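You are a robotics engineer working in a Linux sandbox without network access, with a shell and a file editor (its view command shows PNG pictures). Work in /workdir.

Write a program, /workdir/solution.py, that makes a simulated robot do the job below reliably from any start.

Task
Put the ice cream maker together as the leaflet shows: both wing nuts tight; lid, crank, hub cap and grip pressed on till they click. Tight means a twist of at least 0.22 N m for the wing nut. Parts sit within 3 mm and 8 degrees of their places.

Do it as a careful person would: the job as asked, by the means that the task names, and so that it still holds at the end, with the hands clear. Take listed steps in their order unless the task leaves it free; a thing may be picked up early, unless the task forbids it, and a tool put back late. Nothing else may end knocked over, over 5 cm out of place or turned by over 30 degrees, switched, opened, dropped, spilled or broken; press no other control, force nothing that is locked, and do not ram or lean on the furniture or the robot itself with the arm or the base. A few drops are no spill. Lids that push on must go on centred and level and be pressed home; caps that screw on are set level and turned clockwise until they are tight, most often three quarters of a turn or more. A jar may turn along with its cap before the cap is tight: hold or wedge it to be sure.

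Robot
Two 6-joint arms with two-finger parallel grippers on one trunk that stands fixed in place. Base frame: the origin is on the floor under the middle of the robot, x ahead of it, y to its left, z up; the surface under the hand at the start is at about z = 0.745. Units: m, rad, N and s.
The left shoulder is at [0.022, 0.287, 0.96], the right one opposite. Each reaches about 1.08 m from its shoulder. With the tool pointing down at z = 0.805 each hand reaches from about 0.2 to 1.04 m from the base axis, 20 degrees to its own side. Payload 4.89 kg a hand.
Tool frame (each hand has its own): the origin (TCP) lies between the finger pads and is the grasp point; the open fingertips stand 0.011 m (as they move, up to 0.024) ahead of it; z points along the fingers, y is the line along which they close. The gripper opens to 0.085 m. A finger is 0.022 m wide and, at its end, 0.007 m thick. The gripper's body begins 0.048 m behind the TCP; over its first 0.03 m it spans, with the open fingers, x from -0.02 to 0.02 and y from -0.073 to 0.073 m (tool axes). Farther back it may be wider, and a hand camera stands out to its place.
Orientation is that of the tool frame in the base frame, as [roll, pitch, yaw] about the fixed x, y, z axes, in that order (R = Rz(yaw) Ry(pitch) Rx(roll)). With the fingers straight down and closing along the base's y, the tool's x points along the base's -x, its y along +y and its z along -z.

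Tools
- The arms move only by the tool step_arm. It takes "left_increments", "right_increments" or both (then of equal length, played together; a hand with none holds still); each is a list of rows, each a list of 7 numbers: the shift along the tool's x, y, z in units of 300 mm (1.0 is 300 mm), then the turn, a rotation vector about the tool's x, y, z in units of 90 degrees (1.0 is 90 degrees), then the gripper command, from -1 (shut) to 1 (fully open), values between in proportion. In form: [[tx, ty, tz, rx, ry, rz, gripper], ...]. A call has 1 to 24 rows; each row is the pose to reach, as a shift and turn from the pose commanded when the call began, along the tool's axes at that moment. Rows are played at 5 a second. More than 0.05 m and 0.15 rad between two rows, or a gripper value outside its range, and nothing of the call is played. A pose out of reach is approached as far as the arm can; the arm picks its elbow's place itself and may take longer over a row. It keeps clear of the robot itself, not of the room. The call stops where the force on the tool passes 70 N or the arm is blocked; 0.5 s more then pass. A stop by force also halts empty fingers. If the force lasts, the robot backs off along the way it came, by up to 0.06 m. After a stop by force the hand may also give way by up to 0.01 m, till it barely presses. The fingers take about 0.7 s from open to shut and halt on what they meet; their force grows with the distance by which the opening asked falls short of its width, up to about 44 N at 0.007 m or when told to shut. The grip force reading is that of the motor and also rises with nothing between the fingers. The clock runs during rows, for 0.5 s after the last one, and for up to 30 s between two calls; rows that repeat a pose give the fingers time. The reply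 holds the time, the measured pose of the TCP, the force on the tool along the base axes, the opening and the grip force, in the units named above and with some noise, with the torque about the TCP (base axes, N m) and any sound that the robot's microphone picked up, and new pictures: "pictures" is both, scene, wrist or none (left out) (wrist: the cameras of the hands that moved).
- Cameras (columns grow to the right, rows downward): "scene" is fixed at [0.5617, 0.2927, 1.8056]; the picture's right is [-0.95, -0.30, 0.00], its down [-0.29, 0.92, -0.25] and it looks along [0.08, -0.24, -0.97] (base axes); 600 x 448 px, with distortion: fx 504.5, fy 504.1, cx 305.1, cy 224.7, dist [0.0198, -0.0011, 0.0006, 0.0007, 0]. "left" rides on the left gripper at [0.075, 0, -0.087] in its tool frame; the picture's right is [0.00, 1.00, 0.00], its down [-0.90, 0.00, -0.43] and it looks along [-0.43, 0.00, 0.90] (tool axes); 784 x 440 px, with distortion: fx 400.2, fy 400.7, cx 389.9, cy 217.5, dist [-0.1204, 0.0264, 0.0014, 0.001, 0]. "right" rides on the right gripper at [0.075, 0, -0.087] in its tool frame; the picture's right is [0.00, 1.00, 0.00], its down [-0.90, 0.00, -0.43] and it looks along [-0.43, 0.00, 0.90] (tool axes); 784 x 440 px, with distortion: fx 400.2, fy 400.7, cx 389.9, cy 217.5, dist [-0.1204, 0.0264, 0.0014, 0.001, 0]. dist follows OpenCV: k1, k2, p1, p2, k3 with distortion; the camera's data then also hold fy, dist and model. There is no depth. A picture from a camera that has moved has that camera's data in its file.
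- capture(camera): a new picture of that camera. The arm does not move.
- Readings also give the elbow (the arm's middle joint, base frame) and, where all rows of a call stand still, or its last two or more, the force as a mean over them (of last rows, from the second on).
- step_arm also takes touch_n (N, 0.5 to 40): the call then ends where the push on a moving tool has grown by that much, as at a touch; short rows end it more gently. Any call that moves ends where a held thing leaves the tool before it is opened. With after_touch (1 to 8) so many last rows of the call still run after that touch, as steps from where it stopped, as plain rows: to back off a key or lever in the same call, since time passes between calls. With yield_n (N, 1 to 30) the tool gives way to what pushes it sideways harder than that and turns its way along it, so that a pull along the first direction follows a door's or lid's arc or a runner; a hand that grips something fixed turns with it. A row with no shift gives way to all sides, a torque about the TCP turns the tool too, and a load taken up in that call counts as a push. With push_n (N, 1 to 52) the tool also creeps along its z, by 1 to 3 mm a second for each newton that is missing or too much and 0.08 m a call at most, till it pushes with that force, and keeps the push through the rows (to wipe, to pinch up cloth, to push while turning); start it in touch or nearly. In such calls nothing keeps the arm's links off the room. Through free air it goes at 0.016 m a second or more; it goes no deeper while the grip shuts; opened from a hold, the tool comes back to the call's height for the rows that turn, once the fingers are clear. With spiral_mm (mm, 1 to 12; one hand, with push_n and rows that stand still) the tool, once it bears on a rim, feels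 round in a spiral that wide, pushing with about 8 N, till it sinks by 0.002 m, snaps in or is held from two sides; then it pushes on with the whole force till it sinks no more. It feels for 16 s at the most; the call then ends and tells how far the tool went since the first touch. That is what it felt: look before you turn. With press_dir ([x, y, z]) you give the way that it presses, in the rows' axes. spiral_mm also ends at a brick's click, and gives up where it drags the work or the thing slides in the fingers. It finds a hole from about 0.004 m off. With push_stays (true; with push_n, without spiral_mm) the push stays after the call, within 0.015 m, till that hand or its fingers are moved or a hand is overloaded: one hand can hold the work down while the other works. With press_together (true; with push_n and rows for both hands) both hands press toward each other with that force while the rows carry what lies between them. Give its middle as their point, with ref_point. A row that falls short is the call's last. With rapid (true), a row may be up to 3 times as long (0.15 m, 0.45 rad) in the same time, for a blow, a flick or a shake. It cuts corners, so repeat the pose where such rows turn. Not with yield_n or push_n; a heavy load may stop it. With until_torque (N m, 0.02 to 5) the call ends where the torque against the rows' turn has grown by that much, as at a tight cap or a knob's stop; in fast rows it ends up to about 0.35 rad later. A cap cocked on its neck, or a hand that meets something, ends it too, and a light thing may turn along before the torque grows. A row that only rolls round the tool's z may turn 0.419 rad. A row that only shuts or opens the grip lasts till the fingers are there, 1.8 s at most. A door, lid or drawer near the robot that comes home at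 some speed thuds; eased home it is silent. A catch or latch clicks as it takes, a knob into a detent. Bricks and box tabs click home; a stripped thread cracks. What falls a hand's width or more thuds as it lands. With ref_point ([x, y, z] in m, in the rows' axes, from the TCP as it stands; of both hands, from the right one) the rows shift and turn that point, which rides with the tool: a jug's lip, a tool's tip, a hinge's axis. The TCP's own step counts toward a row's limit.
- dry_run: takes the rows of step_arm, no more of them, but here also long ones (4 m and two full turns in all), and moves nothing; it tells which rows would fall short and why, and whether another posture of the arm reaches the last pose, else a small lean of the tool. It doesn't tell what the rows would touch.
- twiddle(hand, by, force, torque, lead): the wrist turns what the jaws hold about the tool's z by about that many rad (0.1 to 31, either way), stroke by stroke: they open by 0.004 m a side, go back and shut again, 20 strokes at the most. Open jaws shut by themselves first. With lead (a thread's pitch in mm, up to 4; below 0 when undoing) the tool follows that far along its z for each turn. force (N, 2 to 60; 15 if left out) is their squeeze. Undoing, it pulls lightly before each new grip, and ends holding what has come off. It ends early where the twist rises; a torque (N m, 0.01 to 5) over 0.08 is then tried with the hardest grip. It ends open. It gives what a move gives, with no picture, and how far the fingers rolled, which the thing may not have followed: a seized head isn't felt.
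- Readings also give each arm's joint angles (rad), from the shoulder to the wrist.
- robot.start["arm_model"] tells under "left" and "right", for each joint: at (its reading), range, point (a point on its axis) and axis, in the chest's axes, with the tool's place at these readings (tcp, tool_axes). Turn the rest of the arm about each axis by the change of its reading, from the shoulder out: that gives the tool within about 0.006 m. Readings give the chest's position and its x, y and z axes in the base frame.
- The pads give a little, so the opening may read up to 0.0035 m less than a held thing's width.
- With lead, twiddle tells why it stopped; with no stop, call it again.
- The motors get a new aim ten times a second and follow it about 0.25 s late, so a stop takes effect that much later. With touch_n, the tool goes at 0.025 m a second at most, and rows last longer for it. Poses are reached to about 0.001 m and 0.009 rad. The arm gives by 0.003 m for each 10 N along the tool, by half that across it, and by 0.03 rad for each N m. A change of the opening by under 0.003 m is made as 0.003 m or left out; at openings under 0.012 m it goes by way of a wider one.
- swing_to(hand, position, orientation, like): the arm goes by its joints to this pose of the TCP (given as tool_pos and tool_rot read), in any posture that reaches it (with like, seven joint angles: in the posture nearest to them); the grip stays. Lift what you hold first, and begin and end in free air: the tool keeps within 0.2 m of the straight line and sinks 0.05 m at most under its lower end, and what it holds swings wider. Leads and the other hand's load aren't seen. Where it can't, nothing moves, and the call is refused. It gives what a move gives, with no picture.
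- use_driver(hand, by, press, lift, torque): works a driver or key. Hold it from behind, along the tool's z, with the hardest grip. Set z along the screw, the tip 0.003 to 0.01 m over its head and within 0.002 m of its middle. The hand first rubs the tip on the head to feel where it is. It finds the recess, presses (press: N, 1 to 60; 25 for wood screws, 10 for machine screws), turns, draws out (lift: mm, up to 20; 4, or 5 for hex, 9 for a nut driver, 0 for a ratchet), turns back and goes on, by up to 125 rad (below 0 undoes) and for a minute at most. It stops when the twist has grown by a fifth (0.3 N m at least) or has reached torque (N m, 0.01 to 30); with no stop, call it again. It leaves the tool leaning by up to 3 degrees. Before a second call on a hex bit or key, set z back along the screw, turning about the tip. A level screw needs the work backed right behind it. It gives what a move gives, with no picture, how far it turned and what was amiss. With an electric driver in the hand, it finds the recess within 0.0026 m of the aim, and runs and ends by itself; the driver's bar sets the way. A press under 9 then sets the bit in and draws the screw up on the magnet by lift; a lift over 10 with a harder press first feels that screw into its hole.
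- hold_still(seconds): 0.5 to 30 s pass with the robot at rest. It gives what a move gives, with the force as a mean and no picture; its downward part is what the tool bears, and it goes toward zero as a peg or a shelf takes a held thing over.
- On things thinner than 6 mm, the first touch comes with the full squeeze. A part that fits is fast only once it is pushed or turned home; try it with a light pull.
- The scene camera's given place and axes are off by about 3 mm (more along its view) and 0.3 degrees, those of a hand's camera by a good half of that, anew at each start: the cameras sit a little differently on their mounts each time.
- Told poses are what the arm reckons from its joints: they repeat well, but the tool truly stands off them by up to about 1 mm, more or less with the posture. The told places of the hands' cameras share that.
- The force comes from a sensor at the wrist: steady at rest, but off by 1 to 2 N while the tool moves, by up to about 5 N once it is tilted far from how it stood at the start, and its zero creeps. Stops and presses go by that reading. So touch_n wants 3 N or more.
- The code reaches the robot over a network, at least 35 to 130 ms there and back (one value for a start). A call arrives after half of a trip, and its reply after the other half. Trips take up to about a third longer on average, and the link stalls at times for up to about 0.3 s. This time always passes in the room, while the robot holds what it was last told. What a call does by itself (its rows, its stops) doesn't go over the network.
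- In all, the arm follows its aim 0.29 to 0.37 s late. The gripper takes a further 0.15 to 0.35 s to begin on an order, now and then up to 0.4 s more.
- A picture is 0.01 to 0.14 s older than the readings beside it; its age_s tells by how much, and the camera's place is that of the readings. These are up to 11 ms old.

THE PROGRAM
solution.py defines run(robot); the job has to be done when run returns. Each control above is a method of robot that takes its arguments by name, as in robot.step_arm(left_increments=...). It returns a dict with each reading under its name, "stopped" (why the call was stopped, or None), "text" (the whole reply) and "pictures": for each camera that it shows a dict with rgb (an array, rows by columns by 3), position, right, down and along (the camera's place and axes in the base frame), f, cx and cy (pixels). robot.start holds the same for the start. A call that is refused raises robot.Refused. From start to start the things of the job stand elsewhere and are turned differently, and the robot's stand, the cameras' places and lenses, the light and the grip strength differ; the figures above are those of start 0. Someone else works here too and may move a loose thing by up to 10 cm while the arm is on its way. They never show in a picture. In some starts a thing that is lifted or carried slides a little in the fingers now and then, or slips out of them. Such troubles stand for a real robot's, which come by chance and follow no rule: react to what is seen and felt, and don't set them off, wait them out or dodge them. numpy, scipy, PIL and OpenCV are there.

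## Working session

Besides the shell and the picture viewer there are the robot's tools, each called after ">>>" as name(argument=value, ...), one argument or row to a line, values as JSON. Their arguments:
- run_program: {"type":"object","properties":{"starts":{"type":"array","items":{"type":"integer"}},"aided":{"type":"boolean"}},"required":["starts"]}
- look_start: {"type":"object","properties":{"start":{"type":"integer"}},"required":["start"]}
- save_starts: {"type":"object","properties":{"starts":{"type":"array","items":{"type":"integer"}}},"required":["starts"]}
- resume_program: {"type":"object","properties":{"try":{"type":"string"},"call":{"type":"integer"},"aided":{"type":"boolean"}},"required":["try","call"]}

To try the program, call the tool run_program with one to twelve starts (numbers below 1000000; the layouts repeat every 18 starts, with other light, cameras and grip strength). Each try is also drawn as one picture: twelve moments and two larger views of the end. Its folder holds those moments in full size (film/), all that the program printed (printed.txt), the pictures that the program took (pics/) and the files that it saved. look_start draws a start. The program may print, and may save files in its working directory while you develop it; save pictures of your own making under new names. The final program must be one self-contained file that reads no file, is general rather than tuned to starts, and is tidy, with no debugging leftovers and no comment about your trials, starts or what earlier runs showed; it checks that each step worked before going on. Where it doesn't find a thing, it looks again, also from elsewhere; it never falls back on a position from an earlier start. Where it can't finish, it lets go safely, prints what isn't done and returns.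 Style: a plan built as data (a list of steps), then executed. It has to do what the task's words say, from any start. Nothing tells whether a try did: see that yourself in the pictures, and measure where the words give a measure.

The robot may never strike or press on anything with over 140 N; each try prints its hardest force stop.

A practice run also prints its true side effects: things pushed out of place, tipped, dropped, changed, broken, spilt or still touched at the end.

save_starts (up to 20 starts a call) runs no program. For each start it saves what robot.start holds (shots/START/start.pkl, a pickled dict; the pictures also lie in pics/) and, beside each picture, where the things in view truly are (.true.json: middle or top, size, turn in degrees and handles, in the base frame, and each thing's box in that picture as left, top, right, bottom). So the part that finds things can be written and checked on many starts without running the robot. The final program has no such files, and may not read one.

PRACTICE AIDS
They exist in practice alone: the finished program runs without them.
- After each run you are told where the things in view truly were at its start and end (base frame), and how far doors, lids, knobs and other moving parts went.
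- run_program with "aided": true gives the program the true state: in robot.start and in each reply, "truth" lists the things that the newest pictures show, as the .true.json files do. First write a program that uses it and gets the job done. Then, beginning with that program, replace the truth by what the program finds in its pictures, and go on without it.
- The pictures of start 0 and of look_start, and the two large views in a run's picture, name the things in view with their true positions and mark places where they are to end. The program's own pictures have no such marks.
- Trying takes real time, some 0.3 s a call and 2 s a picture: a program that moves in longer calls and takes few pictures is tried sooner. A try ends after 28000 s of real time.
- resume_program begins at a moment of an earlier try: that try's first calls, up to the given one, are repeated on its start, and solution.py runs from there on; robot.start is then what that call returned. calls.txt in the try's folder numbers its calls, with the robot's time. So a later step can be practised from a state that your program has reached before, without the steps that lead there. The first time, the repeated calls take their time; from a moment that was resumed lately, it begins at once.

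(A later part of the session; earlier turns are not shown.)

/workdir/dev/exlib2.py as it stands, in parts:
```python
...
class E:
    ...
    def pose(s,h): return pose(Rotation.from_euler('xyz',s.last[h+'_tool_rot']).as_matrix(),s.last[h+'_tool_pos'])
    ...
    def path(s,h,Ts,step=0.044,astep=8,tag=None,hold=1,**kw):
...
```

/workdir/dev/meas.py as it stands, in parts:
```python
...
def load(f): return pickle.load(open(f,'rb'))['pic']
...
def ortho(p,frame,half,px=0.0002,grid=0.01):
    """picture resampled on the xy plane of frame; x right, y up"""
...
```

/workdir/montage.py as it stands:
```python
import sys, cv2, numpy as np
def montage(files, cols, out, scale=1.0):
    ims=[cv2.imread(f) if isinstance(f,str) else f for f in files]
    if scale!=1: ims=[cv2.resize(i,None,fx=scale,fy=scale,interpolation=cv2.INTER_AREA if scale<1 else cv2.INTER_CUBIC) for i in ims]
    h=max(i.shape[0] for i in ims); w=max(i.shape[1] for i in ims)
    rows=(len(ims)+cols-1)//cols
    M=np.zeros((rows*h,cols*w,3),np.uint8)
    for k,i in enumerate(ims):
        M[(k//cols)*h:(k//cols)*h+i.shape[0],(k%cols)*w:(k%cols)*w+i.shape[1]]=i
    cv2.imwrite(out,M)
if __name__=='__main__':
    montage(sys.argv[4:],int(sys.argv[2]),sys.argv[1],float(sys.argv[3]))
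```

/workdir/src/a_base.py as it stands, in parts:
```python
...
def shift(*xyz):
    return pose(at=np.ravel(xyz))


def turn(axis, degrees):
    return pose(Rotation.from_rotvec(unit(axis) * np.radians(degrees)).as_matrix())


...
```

View /workdir/v/a.png

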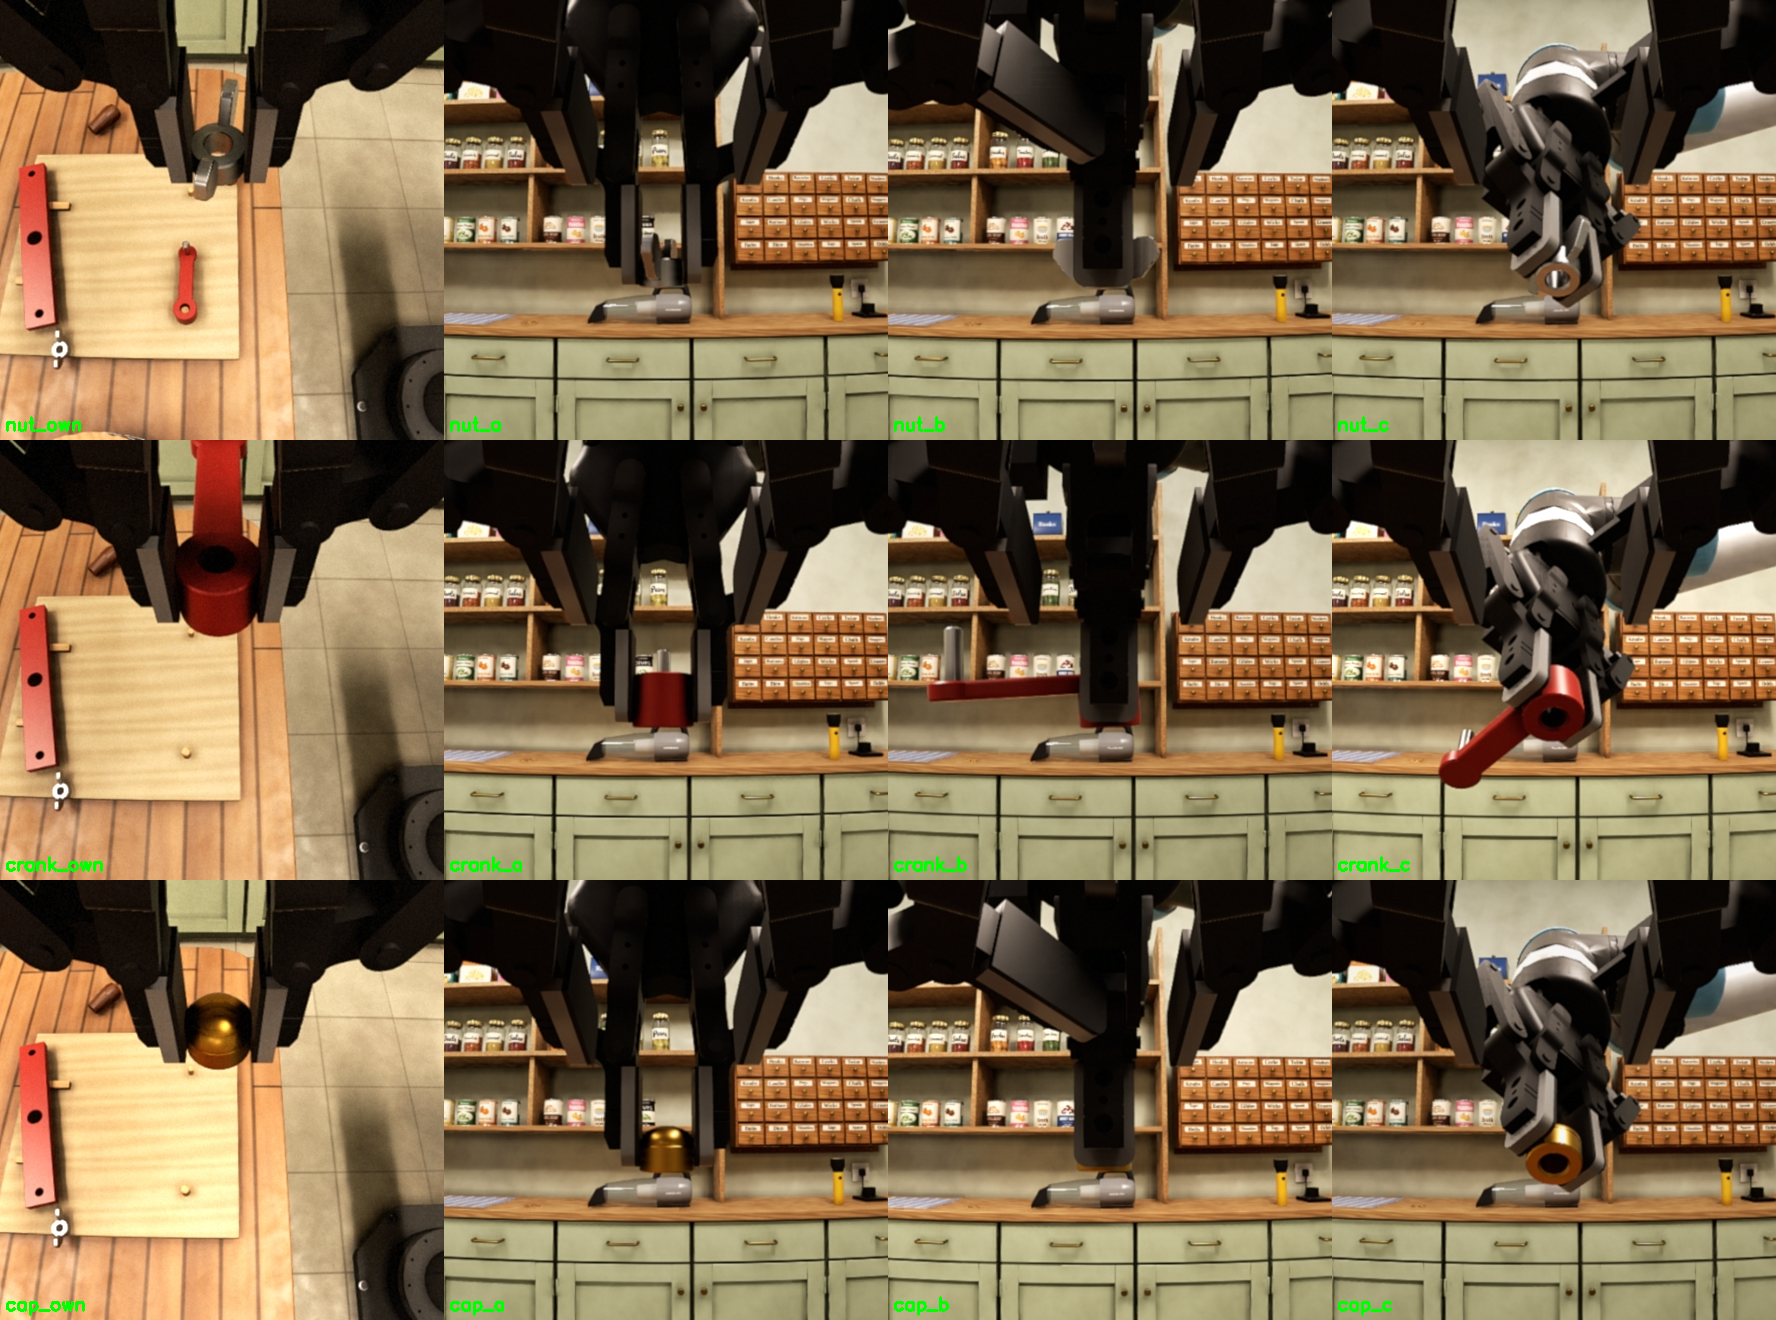

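```bash
cd /workdir; cat > dev/m1.py <<'E'
import sys; sys.path.insert(0,'/workdir/dev')
from meas import *
ims=[]
for n,half in (('nut_b',(0.03,0.03)),('nut_a',(0.03,0.03)),('cap_a',(0.03,0.03)),('crank_a',(0.03,0.03))):
    d=pickle.load(open(f'runs/010_start5/{n}.pkl','rb')); r=d['read']
    T=pose(Rotation.from_euler('xyz',r['right_tool_rot']).as_matrix(),r['right_tool_pos'])
    print(n,r['right_tool_pos'],r['right_gripper_width'],[ (t['name'],t['centre'],t['tilt']) for t in d['truth'] if t['centre'][2]>1 and t['centre'][0]<0.7])
    F=pose(np.array([[-1,0,0],[0,0,1],[0,1,0]]).T,T[:3,3]+[0,0,-0.01])
    ims.append(ortho(d['pic'],F,half,0.0001,0.005))
montage(ims,2,'v/a.png')
d=pickle.load(open(f'runs/010_start5/crank_b.pkl','rb')); r=d['read']
F=pose(np.array([[-1,0,0],[0,0,1],[0,1,0]]).T,np.array(r['right_tool_pos'])+[0.03,0,0.0])
cv2.imwrite('v/b.png',ortho(d['pic'],F,(0.06,0.035),0.0001,0.005))
E
python dev/m1.py
```

```text
nut_b [0.6011, -0.0804, 1.12] 0.0175 [('wing nut', [0.601, -0.08, 1.104], 0)]
nut_a [0.6015, -0.0791, 1.1202] 0.0175 [('wing nut', [0.601, -0.079, 1.104], 1)]
cap_a [0.5992, -0.079, 1.1196] 0.0221 [('hub cap', [0.599, -0.079, 1.102], 0)]
crank_a [0.6004, -0.0795, 1.1197] 0.026 [('freezer crank', [0.601, -0.112, 1.114], 3)]
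```

View /workdir/v/a.png

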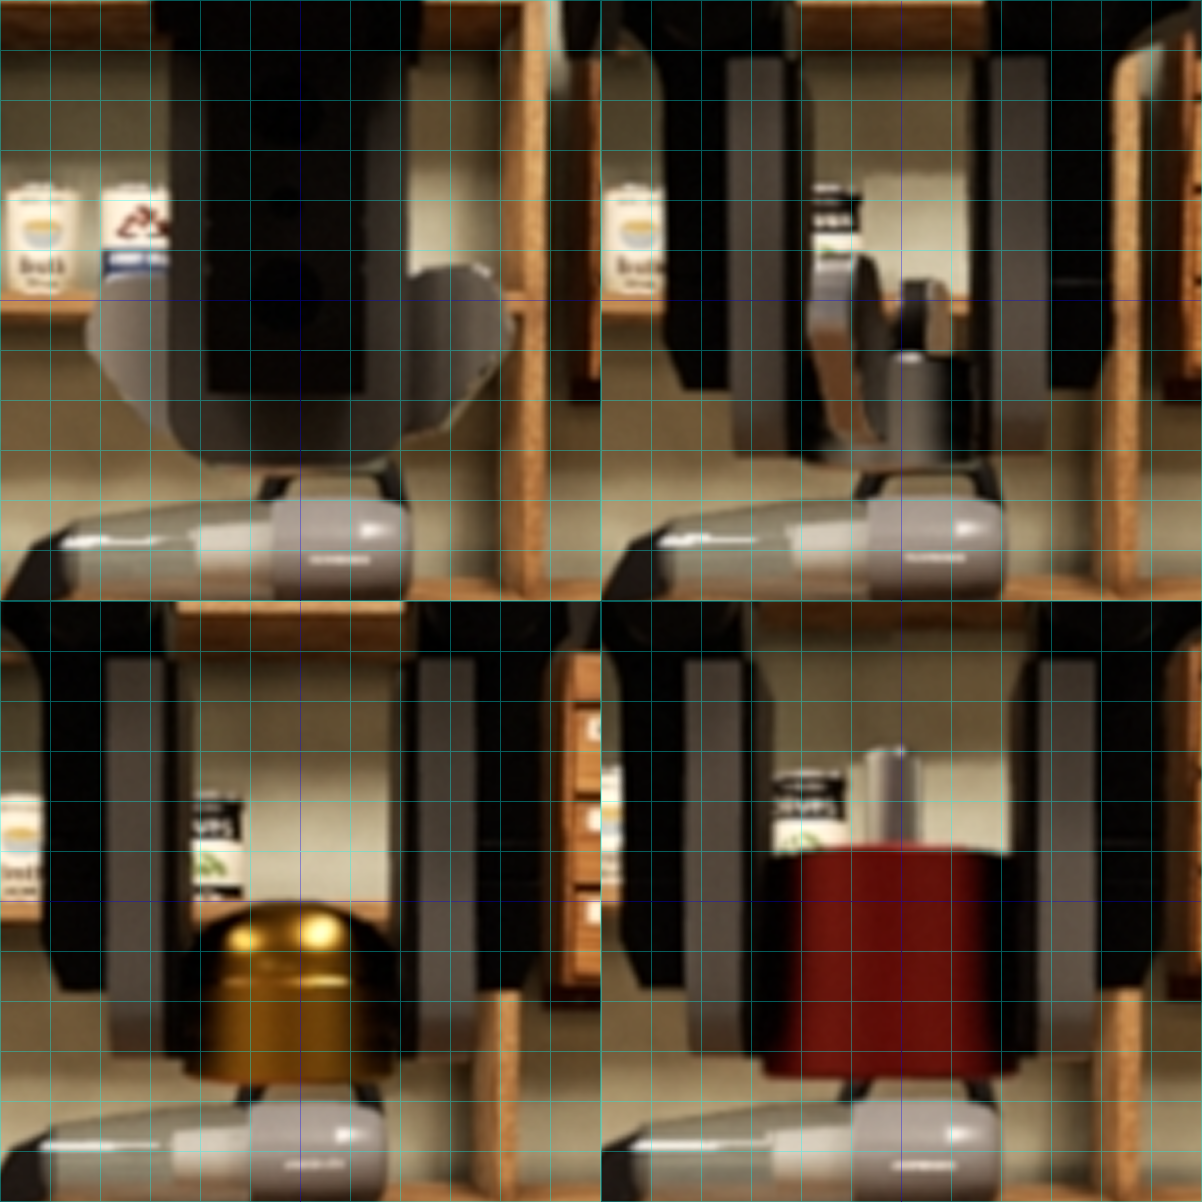

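View /workdir/v/b.png

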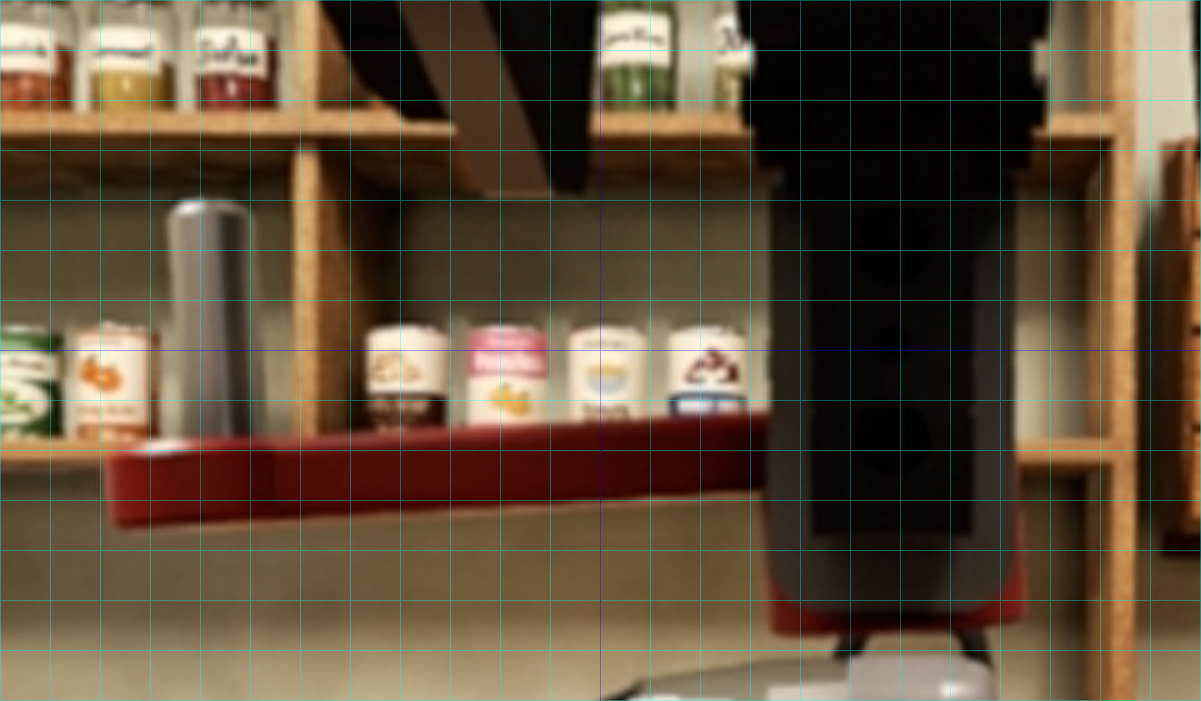

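```bash
cd /workdir; cat > dev/m2.py <<'E'
import sys; sys.path.insert(0,'/workdir/dev')
from meas import *
s=pickle.load(open('shots/5/start.pkl','rb'))
print(s.keys())
for h in ('left','right'):
    print(json.dumps(s['arm_model'][h])); print(s[h+'_joint angles'])
print({k:v for k,v in s['pictures']['left'].items() if k!='rgb'})
names=set()
for st in range(18):
    L={}
    for f in glob.glob(f'shots/{st}/pics/*.true.json'):
        for t in json.load(open(f))['things']:
            names.add(t['name']); L[t['name']]=t
    print(st,[(k[:8],v['centre'],v['yaw']) for k,v in L.items() if 'board' in k or 'leaf' in k or 'tub' in k])
print(names)
ims=[]
for st in (5,23,10,12,9,27):
    s=pickle.load(open(f'shots/{st}/start.pkl','rb')); p=s['pictures']['scene']
    ims.append(ortho(p,shift(0.8,0.05,0.75)@turn(Z,-90),(0.8,0.5),0.002,0.1))
montage(ims,2,'v/a.png')
E
python dev/m2.py
```

```text
dict_keys(['stopped', 'text', 'time_s', 'left_tool_pos', 'left_tool_rot', 'left_ft_force', 'left_ft_torque', 'left_gripper_width', 'left_finger_force', 'left_joint angles', 'left_elbow', 'right_tool_pos', 'right_tool_rot', 'right_ft_force', 'right_ft_torque', 'right_gripper_width', 'right_finger_force', 'right_joint angles', 'right_elbow', 'chest position', 'chest axes', 'pictures', 'arm_model'])
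{"at": [0.08203, 0.09617, 0.0, 1.63677, 1.73294, 1.57045, 0.08186], "range": [[-2.96706, 2.96706], [-1.65806, 1.95477], [0.0, 0.0], [0.03491, 2.86234], [-1.15192, 4.76475], [-2.96706, 2.96706], [-3.05433, 3.05433]], "point": [[0.06, 0.42, 0.0], [0.0487, 0.2825, 0.0], [0.0487, 0.2825, 0.0], [0.1001, 0.4097, 0.423], [0.4857, 0.378, 0.3597], [0.4753, 0.2514, 0.3597], [0.575, 0.2432, 0.2597]], "axis": [[0.0, 0.0, -1.0], [0.0819, 0.9966, 0.0], [0.0, 0.0, 0.0], [0.0819, 0.9966, 0.0], [-0.0819, -0.9966, 0.0], [0.9966, -0.0819, 0.0], [0.0001, 0.0004, 1.0]], "slides": [false, false, false, false, false, false, false], "tcp": [0.5749, 0.2432, 0.1177], "tool_axes": [[-1.0, 0.0001, 0.0001], [0.0001, 1.0, -0.0004], [-0.0001, -0.0004, -1.0]]}
[0.082, 0.096, 0.0, 1.637, 1.733, 1.571, 0.082]
{"at": [0.08221, 0.13107, 0.0, 1.64497, 1.77622, 1.57097, 0.08273], "range": [[-2.96706, 2.96706], [-1.65806, 1.95477], [0.0, 0.0], [0.03491, 2.86234], [-1.15192, 4.76475], [-2.96706, 2.96706], [-3.05433, 3.05433]], "point": [[0.06, -0.42, 0.0], [0.0487, -0.2825, 0.0], [0.0487, -0.2825, 0.0], [0.1148, -0.4085, 0.4214], [0.4973, -0.377, 0.3415], [0.4869, -0.2504, 0.3415], [0.5865, -0.2422, 0.2415]], "axis": [[0.0, 0.0, 1.0], [-0.0821, 0.9966, 0.0], [0.0, 0.0, 0.0], [-0.0821, 0.9966, 0.0], [0.0821, -0.9966, 0.0], [-0.9966, -0.0821, -0.0002], [0.0002, -0.0001, -1.0]], "slides": [false, false, false, false, false, false, false], "tcp": [0.5866, -0.2422, 0.0994], "tool_axes": [[-1.0, 0.0005, -0.0002], [0.0005, 1.0, -0.0001], [0.0002, -0.0001, -1.0]]}
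[0.082, 0.131, 0.0, 1.644, 1.777, 1.571, 0.082]
{'position': array([0.5001, 0.2429, 1.1651]), 'right': array([-0.0005,  1.    ,  0.001 ]), 'down': array([0.9025, 0.    , 0.4307]), 'along': array([ 0.4307,  0.0011, -0.9025]), 'f': 400.2, 'cx': 389.9, 'cy': 217.5, 'fy': 400.7, 'dist': array([-0.1204,  0.0264,  0.0014,  0.001 ,  0.    ]), 'model': 'radial', 'age_s': 0.125}
0 [('ice crea', [0.7, 0.015, 0.826], 178.0), ('second i', [0.716, -0.275, 0.759], -91.0), ('first ic', [0.741, 0.28, 0.756], -90.0)]
1 [('ice crea', [0.72, 0.147, 0.826], -30.0), ('second i', [0.77, -0.14, 0.759], -90.0), ('first ic', [0.767, 0.459, 0.756], -95.0)]
2 [('ice crea', [0.767, 0.004, 0.826], -111.0), ('first ic', [0.77, 0.29, 0.756], -90.0), ('second i', [0.745, -0.289, 0.759], -92.0)]
3 [('ice crea', [0.69, -0.05, 0.826], -90.0), ('first ic', [0.665, 0.22, 0.756], -89.0), ('second i', [0.644, -0.337, 0.759], -92.0)]
4 [('ice crea', [0.773, 0.012, 0.826], -93.0), ('first ic', [0.778, 0.305, 0.756], -89.0), ('second i', [0.77, -0.29, 0.759], -90.0)]
5 [('ice crea', [0.697, 0.095, 0.826], 170.0), ('second i', [0.72, -0.19, 0.759], -90.0), ('first ic', [0.696, 0.411, 0.756], -90.0)]
6 [('ice crea', [0.654, -0.021, 0.826], -82.0), ('second i', [0.72, -0.29, 0.759], -90.0), ('first ic', [0.713, 0.295, 0.756], -85.0)]
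7 [('ice crea', [0.72, -0.004, 0.826], 6.0), ('second i', [0.738, -0.287, 0.759], -85.0), ('first ic', [0.704, 0.276, 0.756], -96.0)]
8 [('ice crea', [0.733, 0.045, 0.826], -88.0), ('second i', [0.72, -0.24, 0.759], -90.0), ('first ic', [0.731, 0.374, 0.756], -77.0)]
9 [('ice crea', [0.74, 0.133, 0.826], 169.0), ('second i', [0.77, -0.14, 0.759], -90.0)]
10 [('ice crea', [0.611, -0.081, 0.826], 5.0), ('first ic', [0.615, 0.206, 0.756], -88.0), ('second i', [0.62, -0.34, 0.759], -90.0)]
11 [('ice crea', [0.768, 0.031, 0.826], -98.0), ('first ic', [0.801, 0.327, 0.756], -87.0), ('second i', [0.77, -0.24, 0.759], -90.0)]
12 [('ice crea', [0.663, 0.098, 0.826], 113.0), ('first ic', [0.67, 0.39, 0.756], -90.0), ('second i', [0.67, -0.19, 0.759], -90.0)]
13 [('ice crea', [0.712, -0.012, 0.826], 175.0), ('second i', [0.72, -0.29, 0.759], -90.0), ('first ic', [0.691, 0.278, 0.756], -84.0)]
14 [('ice crea', [0.649, -0.015, 0.826], -92.0), ('second i', [0.673, -0.301, 0.759], -93.0), ('first ic', [0.678, 0.297, 0.756], -93.0)]
15 [('ice crea', [0.614, 0.085, 0.826], -95.0), ('second i', [0.62, -0.19, 0.759], -90.0), ('first ic', [0.619, 0.426, 0.756], -91.0)]
16 [('ice crea', [0.79, -0.05, 0.826], -90.0), ('first ic', [0.77, 0.24, 0.756], -90.0)]
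17 [('ice crea', [0.767, 0.015, 0.826], -88.0), ('second i', [0.751, -0.291, 0.759], -90.0), ('first ic', [0.778, 0.298, 0.756], -95.0)]
{'shaft bushing', 'ice cream maker tub', 'second ice cream maker parts board', 'crank grip', 'cream can lid', 'freezer crank', 'wing nut', 'cream can', 'hub cap', 'dasher', 'first ice cream maker parts board', 'freezer bridge'}
```

View /workdir/v/a.png

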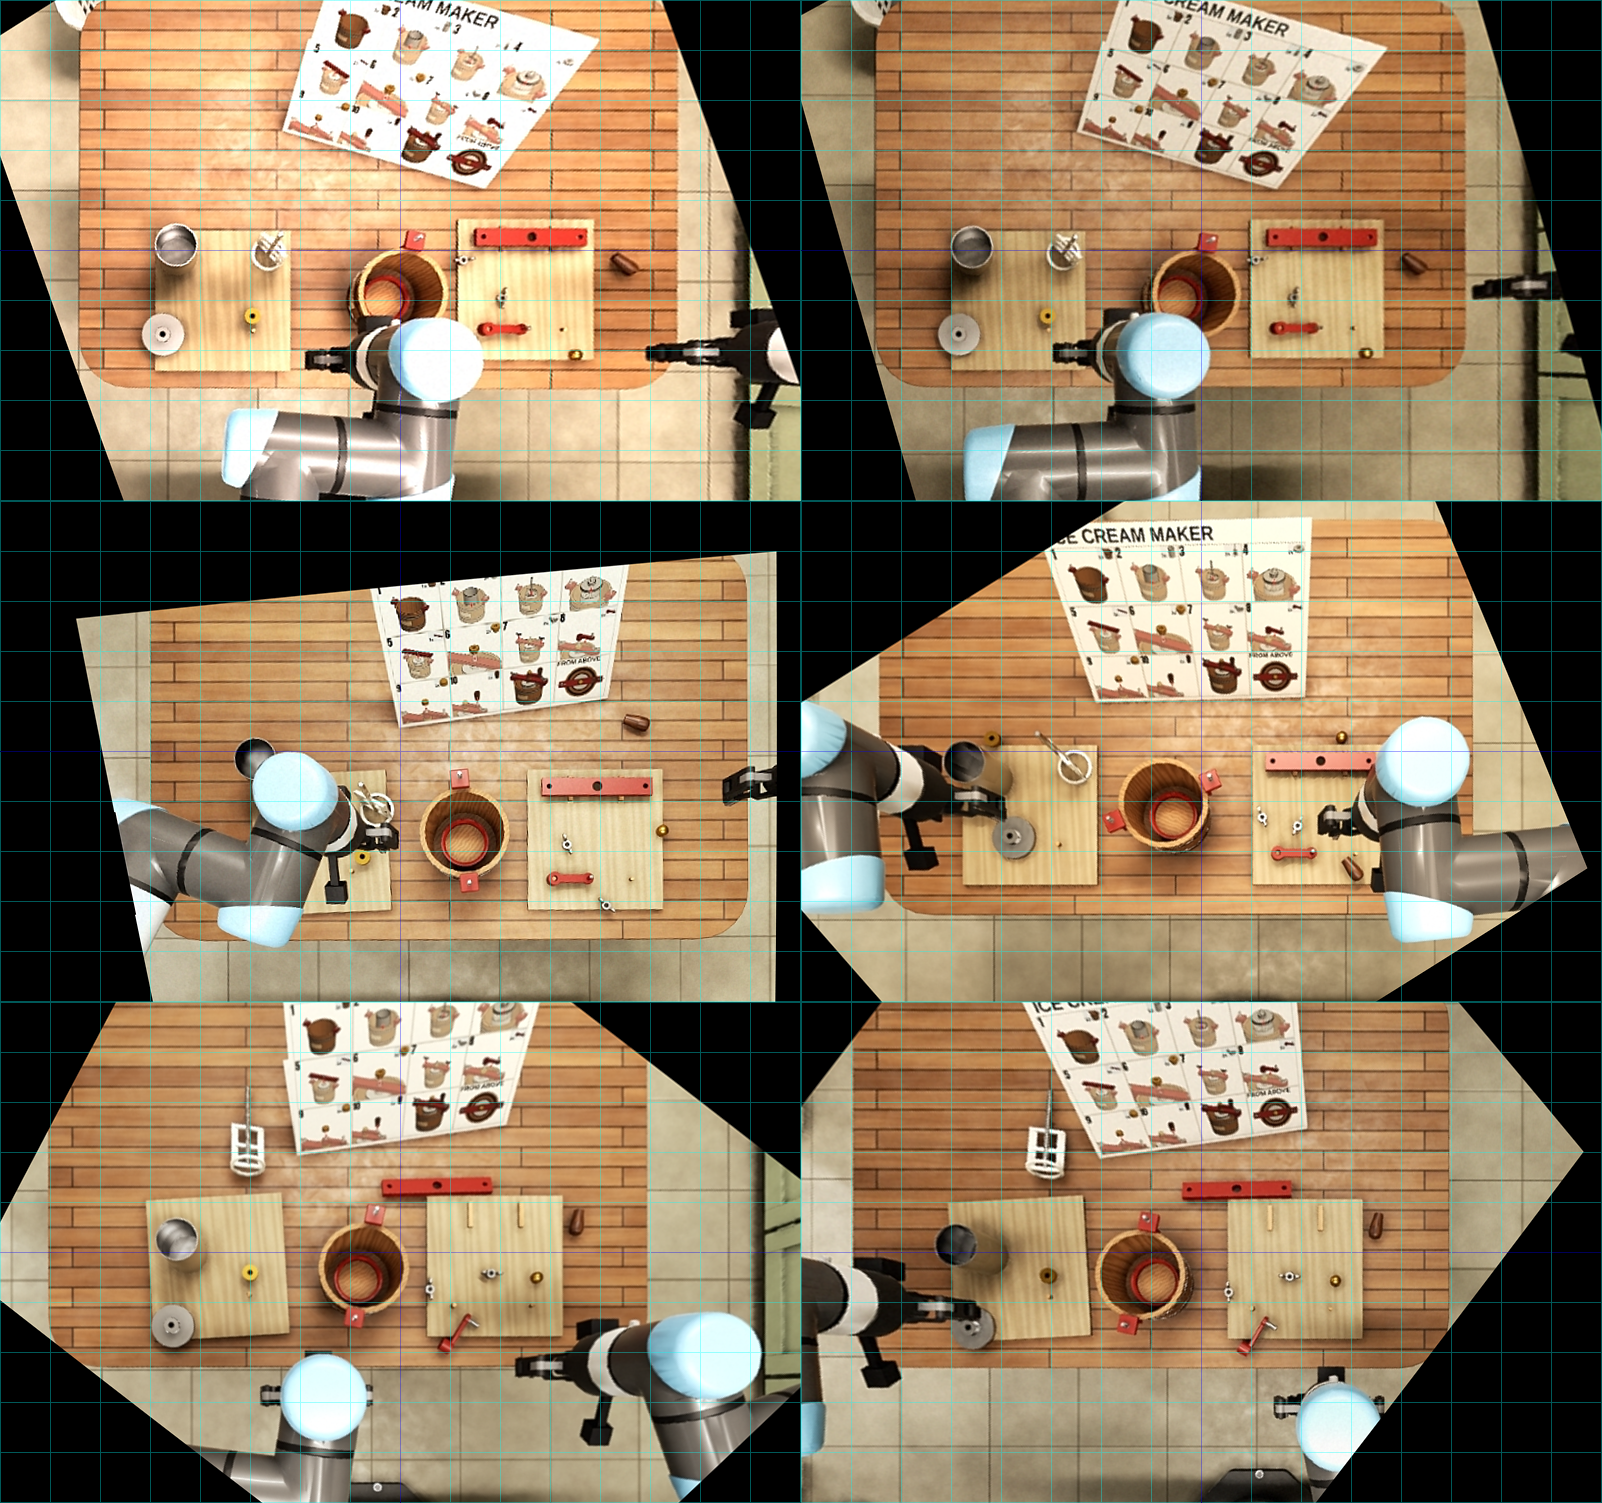

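```bash
cd /workdir; python - <<'E'
import sys; sys.path.insert(0,'/workdir/dev')
from meas import *
ims=[]
for f in ['005_start2/tub1_1','005_start2/tub1_3','005_start2/dasher3_2','008_start5/dasher_a','008_start5/dasher_b','008_start5/lid_c','009_start5/bush_c','007_start10/front']:
    im=cv2.imread(f'runs/{f}.png')[::-1,::-1].copy(); cv2.putText(im,f,(5,430),0,0.6,(0,255,0),2); ims.append(im)
montage(ims,2,'v/a.png')
E
```

```text
(no output)
```

View /workdir/v/a.png

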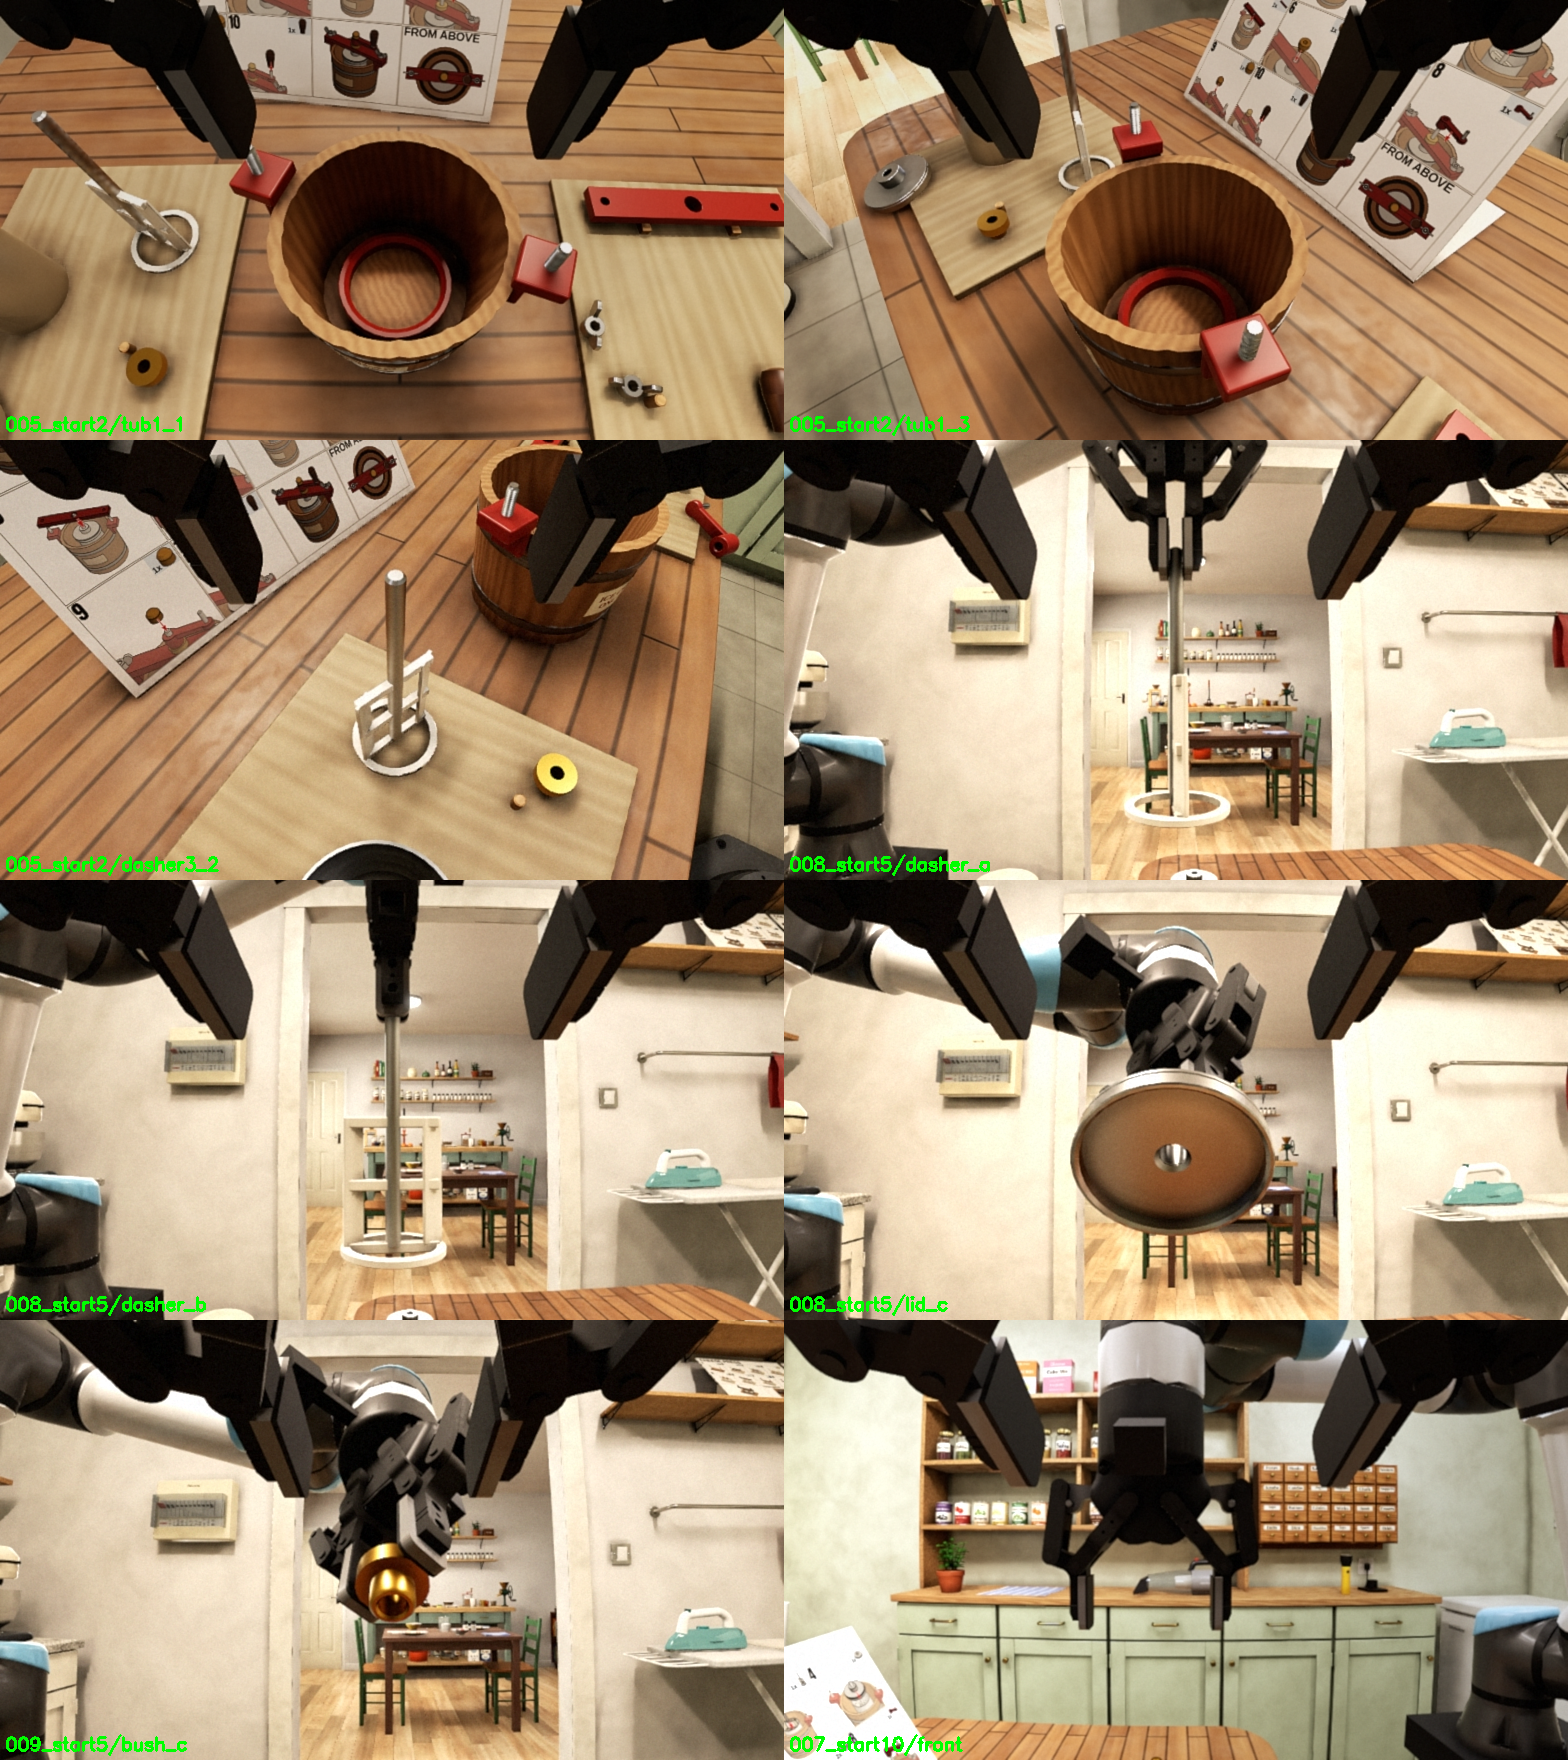

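```bash
cd /workdir; python - <<'E'
import sys; sys.path.insert(0,'/workdir/dev')
from meas import *
ims=[]
def side(f,h,half,dz,px,sg):
    d=pickle.load(open(f,'rb')); r=d['read']
    F=pose(np.array([[sg,0,0],[0,0,1],[0,-sg,0]]).T,np.array(r[h+'_tool_pos'])+[0,0,dz])
    print(f,[(t['name'],t['centre'],t['yaw'],t['foot_top_z']) for t in d['truth'] if abs(t['centre'][0]-0.6)<0.02 and t['centre'][2]>0.95],F[:3,3])
    return ortho(d['pic'],F,half,px,0.005)
ims.append(side('runs/008_start5/dasher_b.pkl','left',(0.05,0.05),-0.125,0.0002,1))
ims.append(side('runs/008_start5/dasher_a.pkl','left',(0.05,0.05),-0.125,0.0002,1))
ims.append(side('runs/008_start5/lid_b.pkl','left',(0.05,0.05),-0.02,0.0002,1))
ims.append(side('runs/009_start5/bush_a.pkl','left',(0.025,0.025),-0.02,0.0001,1))
d=pickle.load(open('runs/007_start10/tub.pkl','rb')); p=d['pic']; print(p['position'],p['along'])
ims.append(cv2.resize(p['rgb'][::-1,::-1,::-1][:,170:610],(501,501)))
d=pickle.load(open('runs/005_start2/tub1_1.pkl','rb')); p=d['pic']
ims.append(ortho(p,shift(0.767,0.004,0.767)@turn(Z,-111),0.1,0.0004))
montage(ims,3,'v/a.png')
E
```

```text
runs/008_start5/dasher_b.pkl [('dasher', [0.601, 0.079, 1.109], 6.0, [1.022, 1.195])] [0.6003 0.0799 1.0744]
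runs/008_start5/dasher_a.pkl [('dasher', [0.6, 0.08, 1.109], 95.0, [1.023, 1.196])] [0.5996 0.0799 1.075 ]
runs/008_start5/lid_b.pkl [('cream can lid', [0.599, 0.08, 1.092], 23.0, [1.079, 1.106])] [0.6    0.0796 1.1049]
runs/009_start5/bush_a.pkl [('shaft bushing', [0.6, 0.08, 1.099], -113.0, [1.088, 1.109])] [0.5996 0.0793 1.1039]
[0.6107 0.2785 0.9696] [ 0.0014 -0.941  -0.3384]
```

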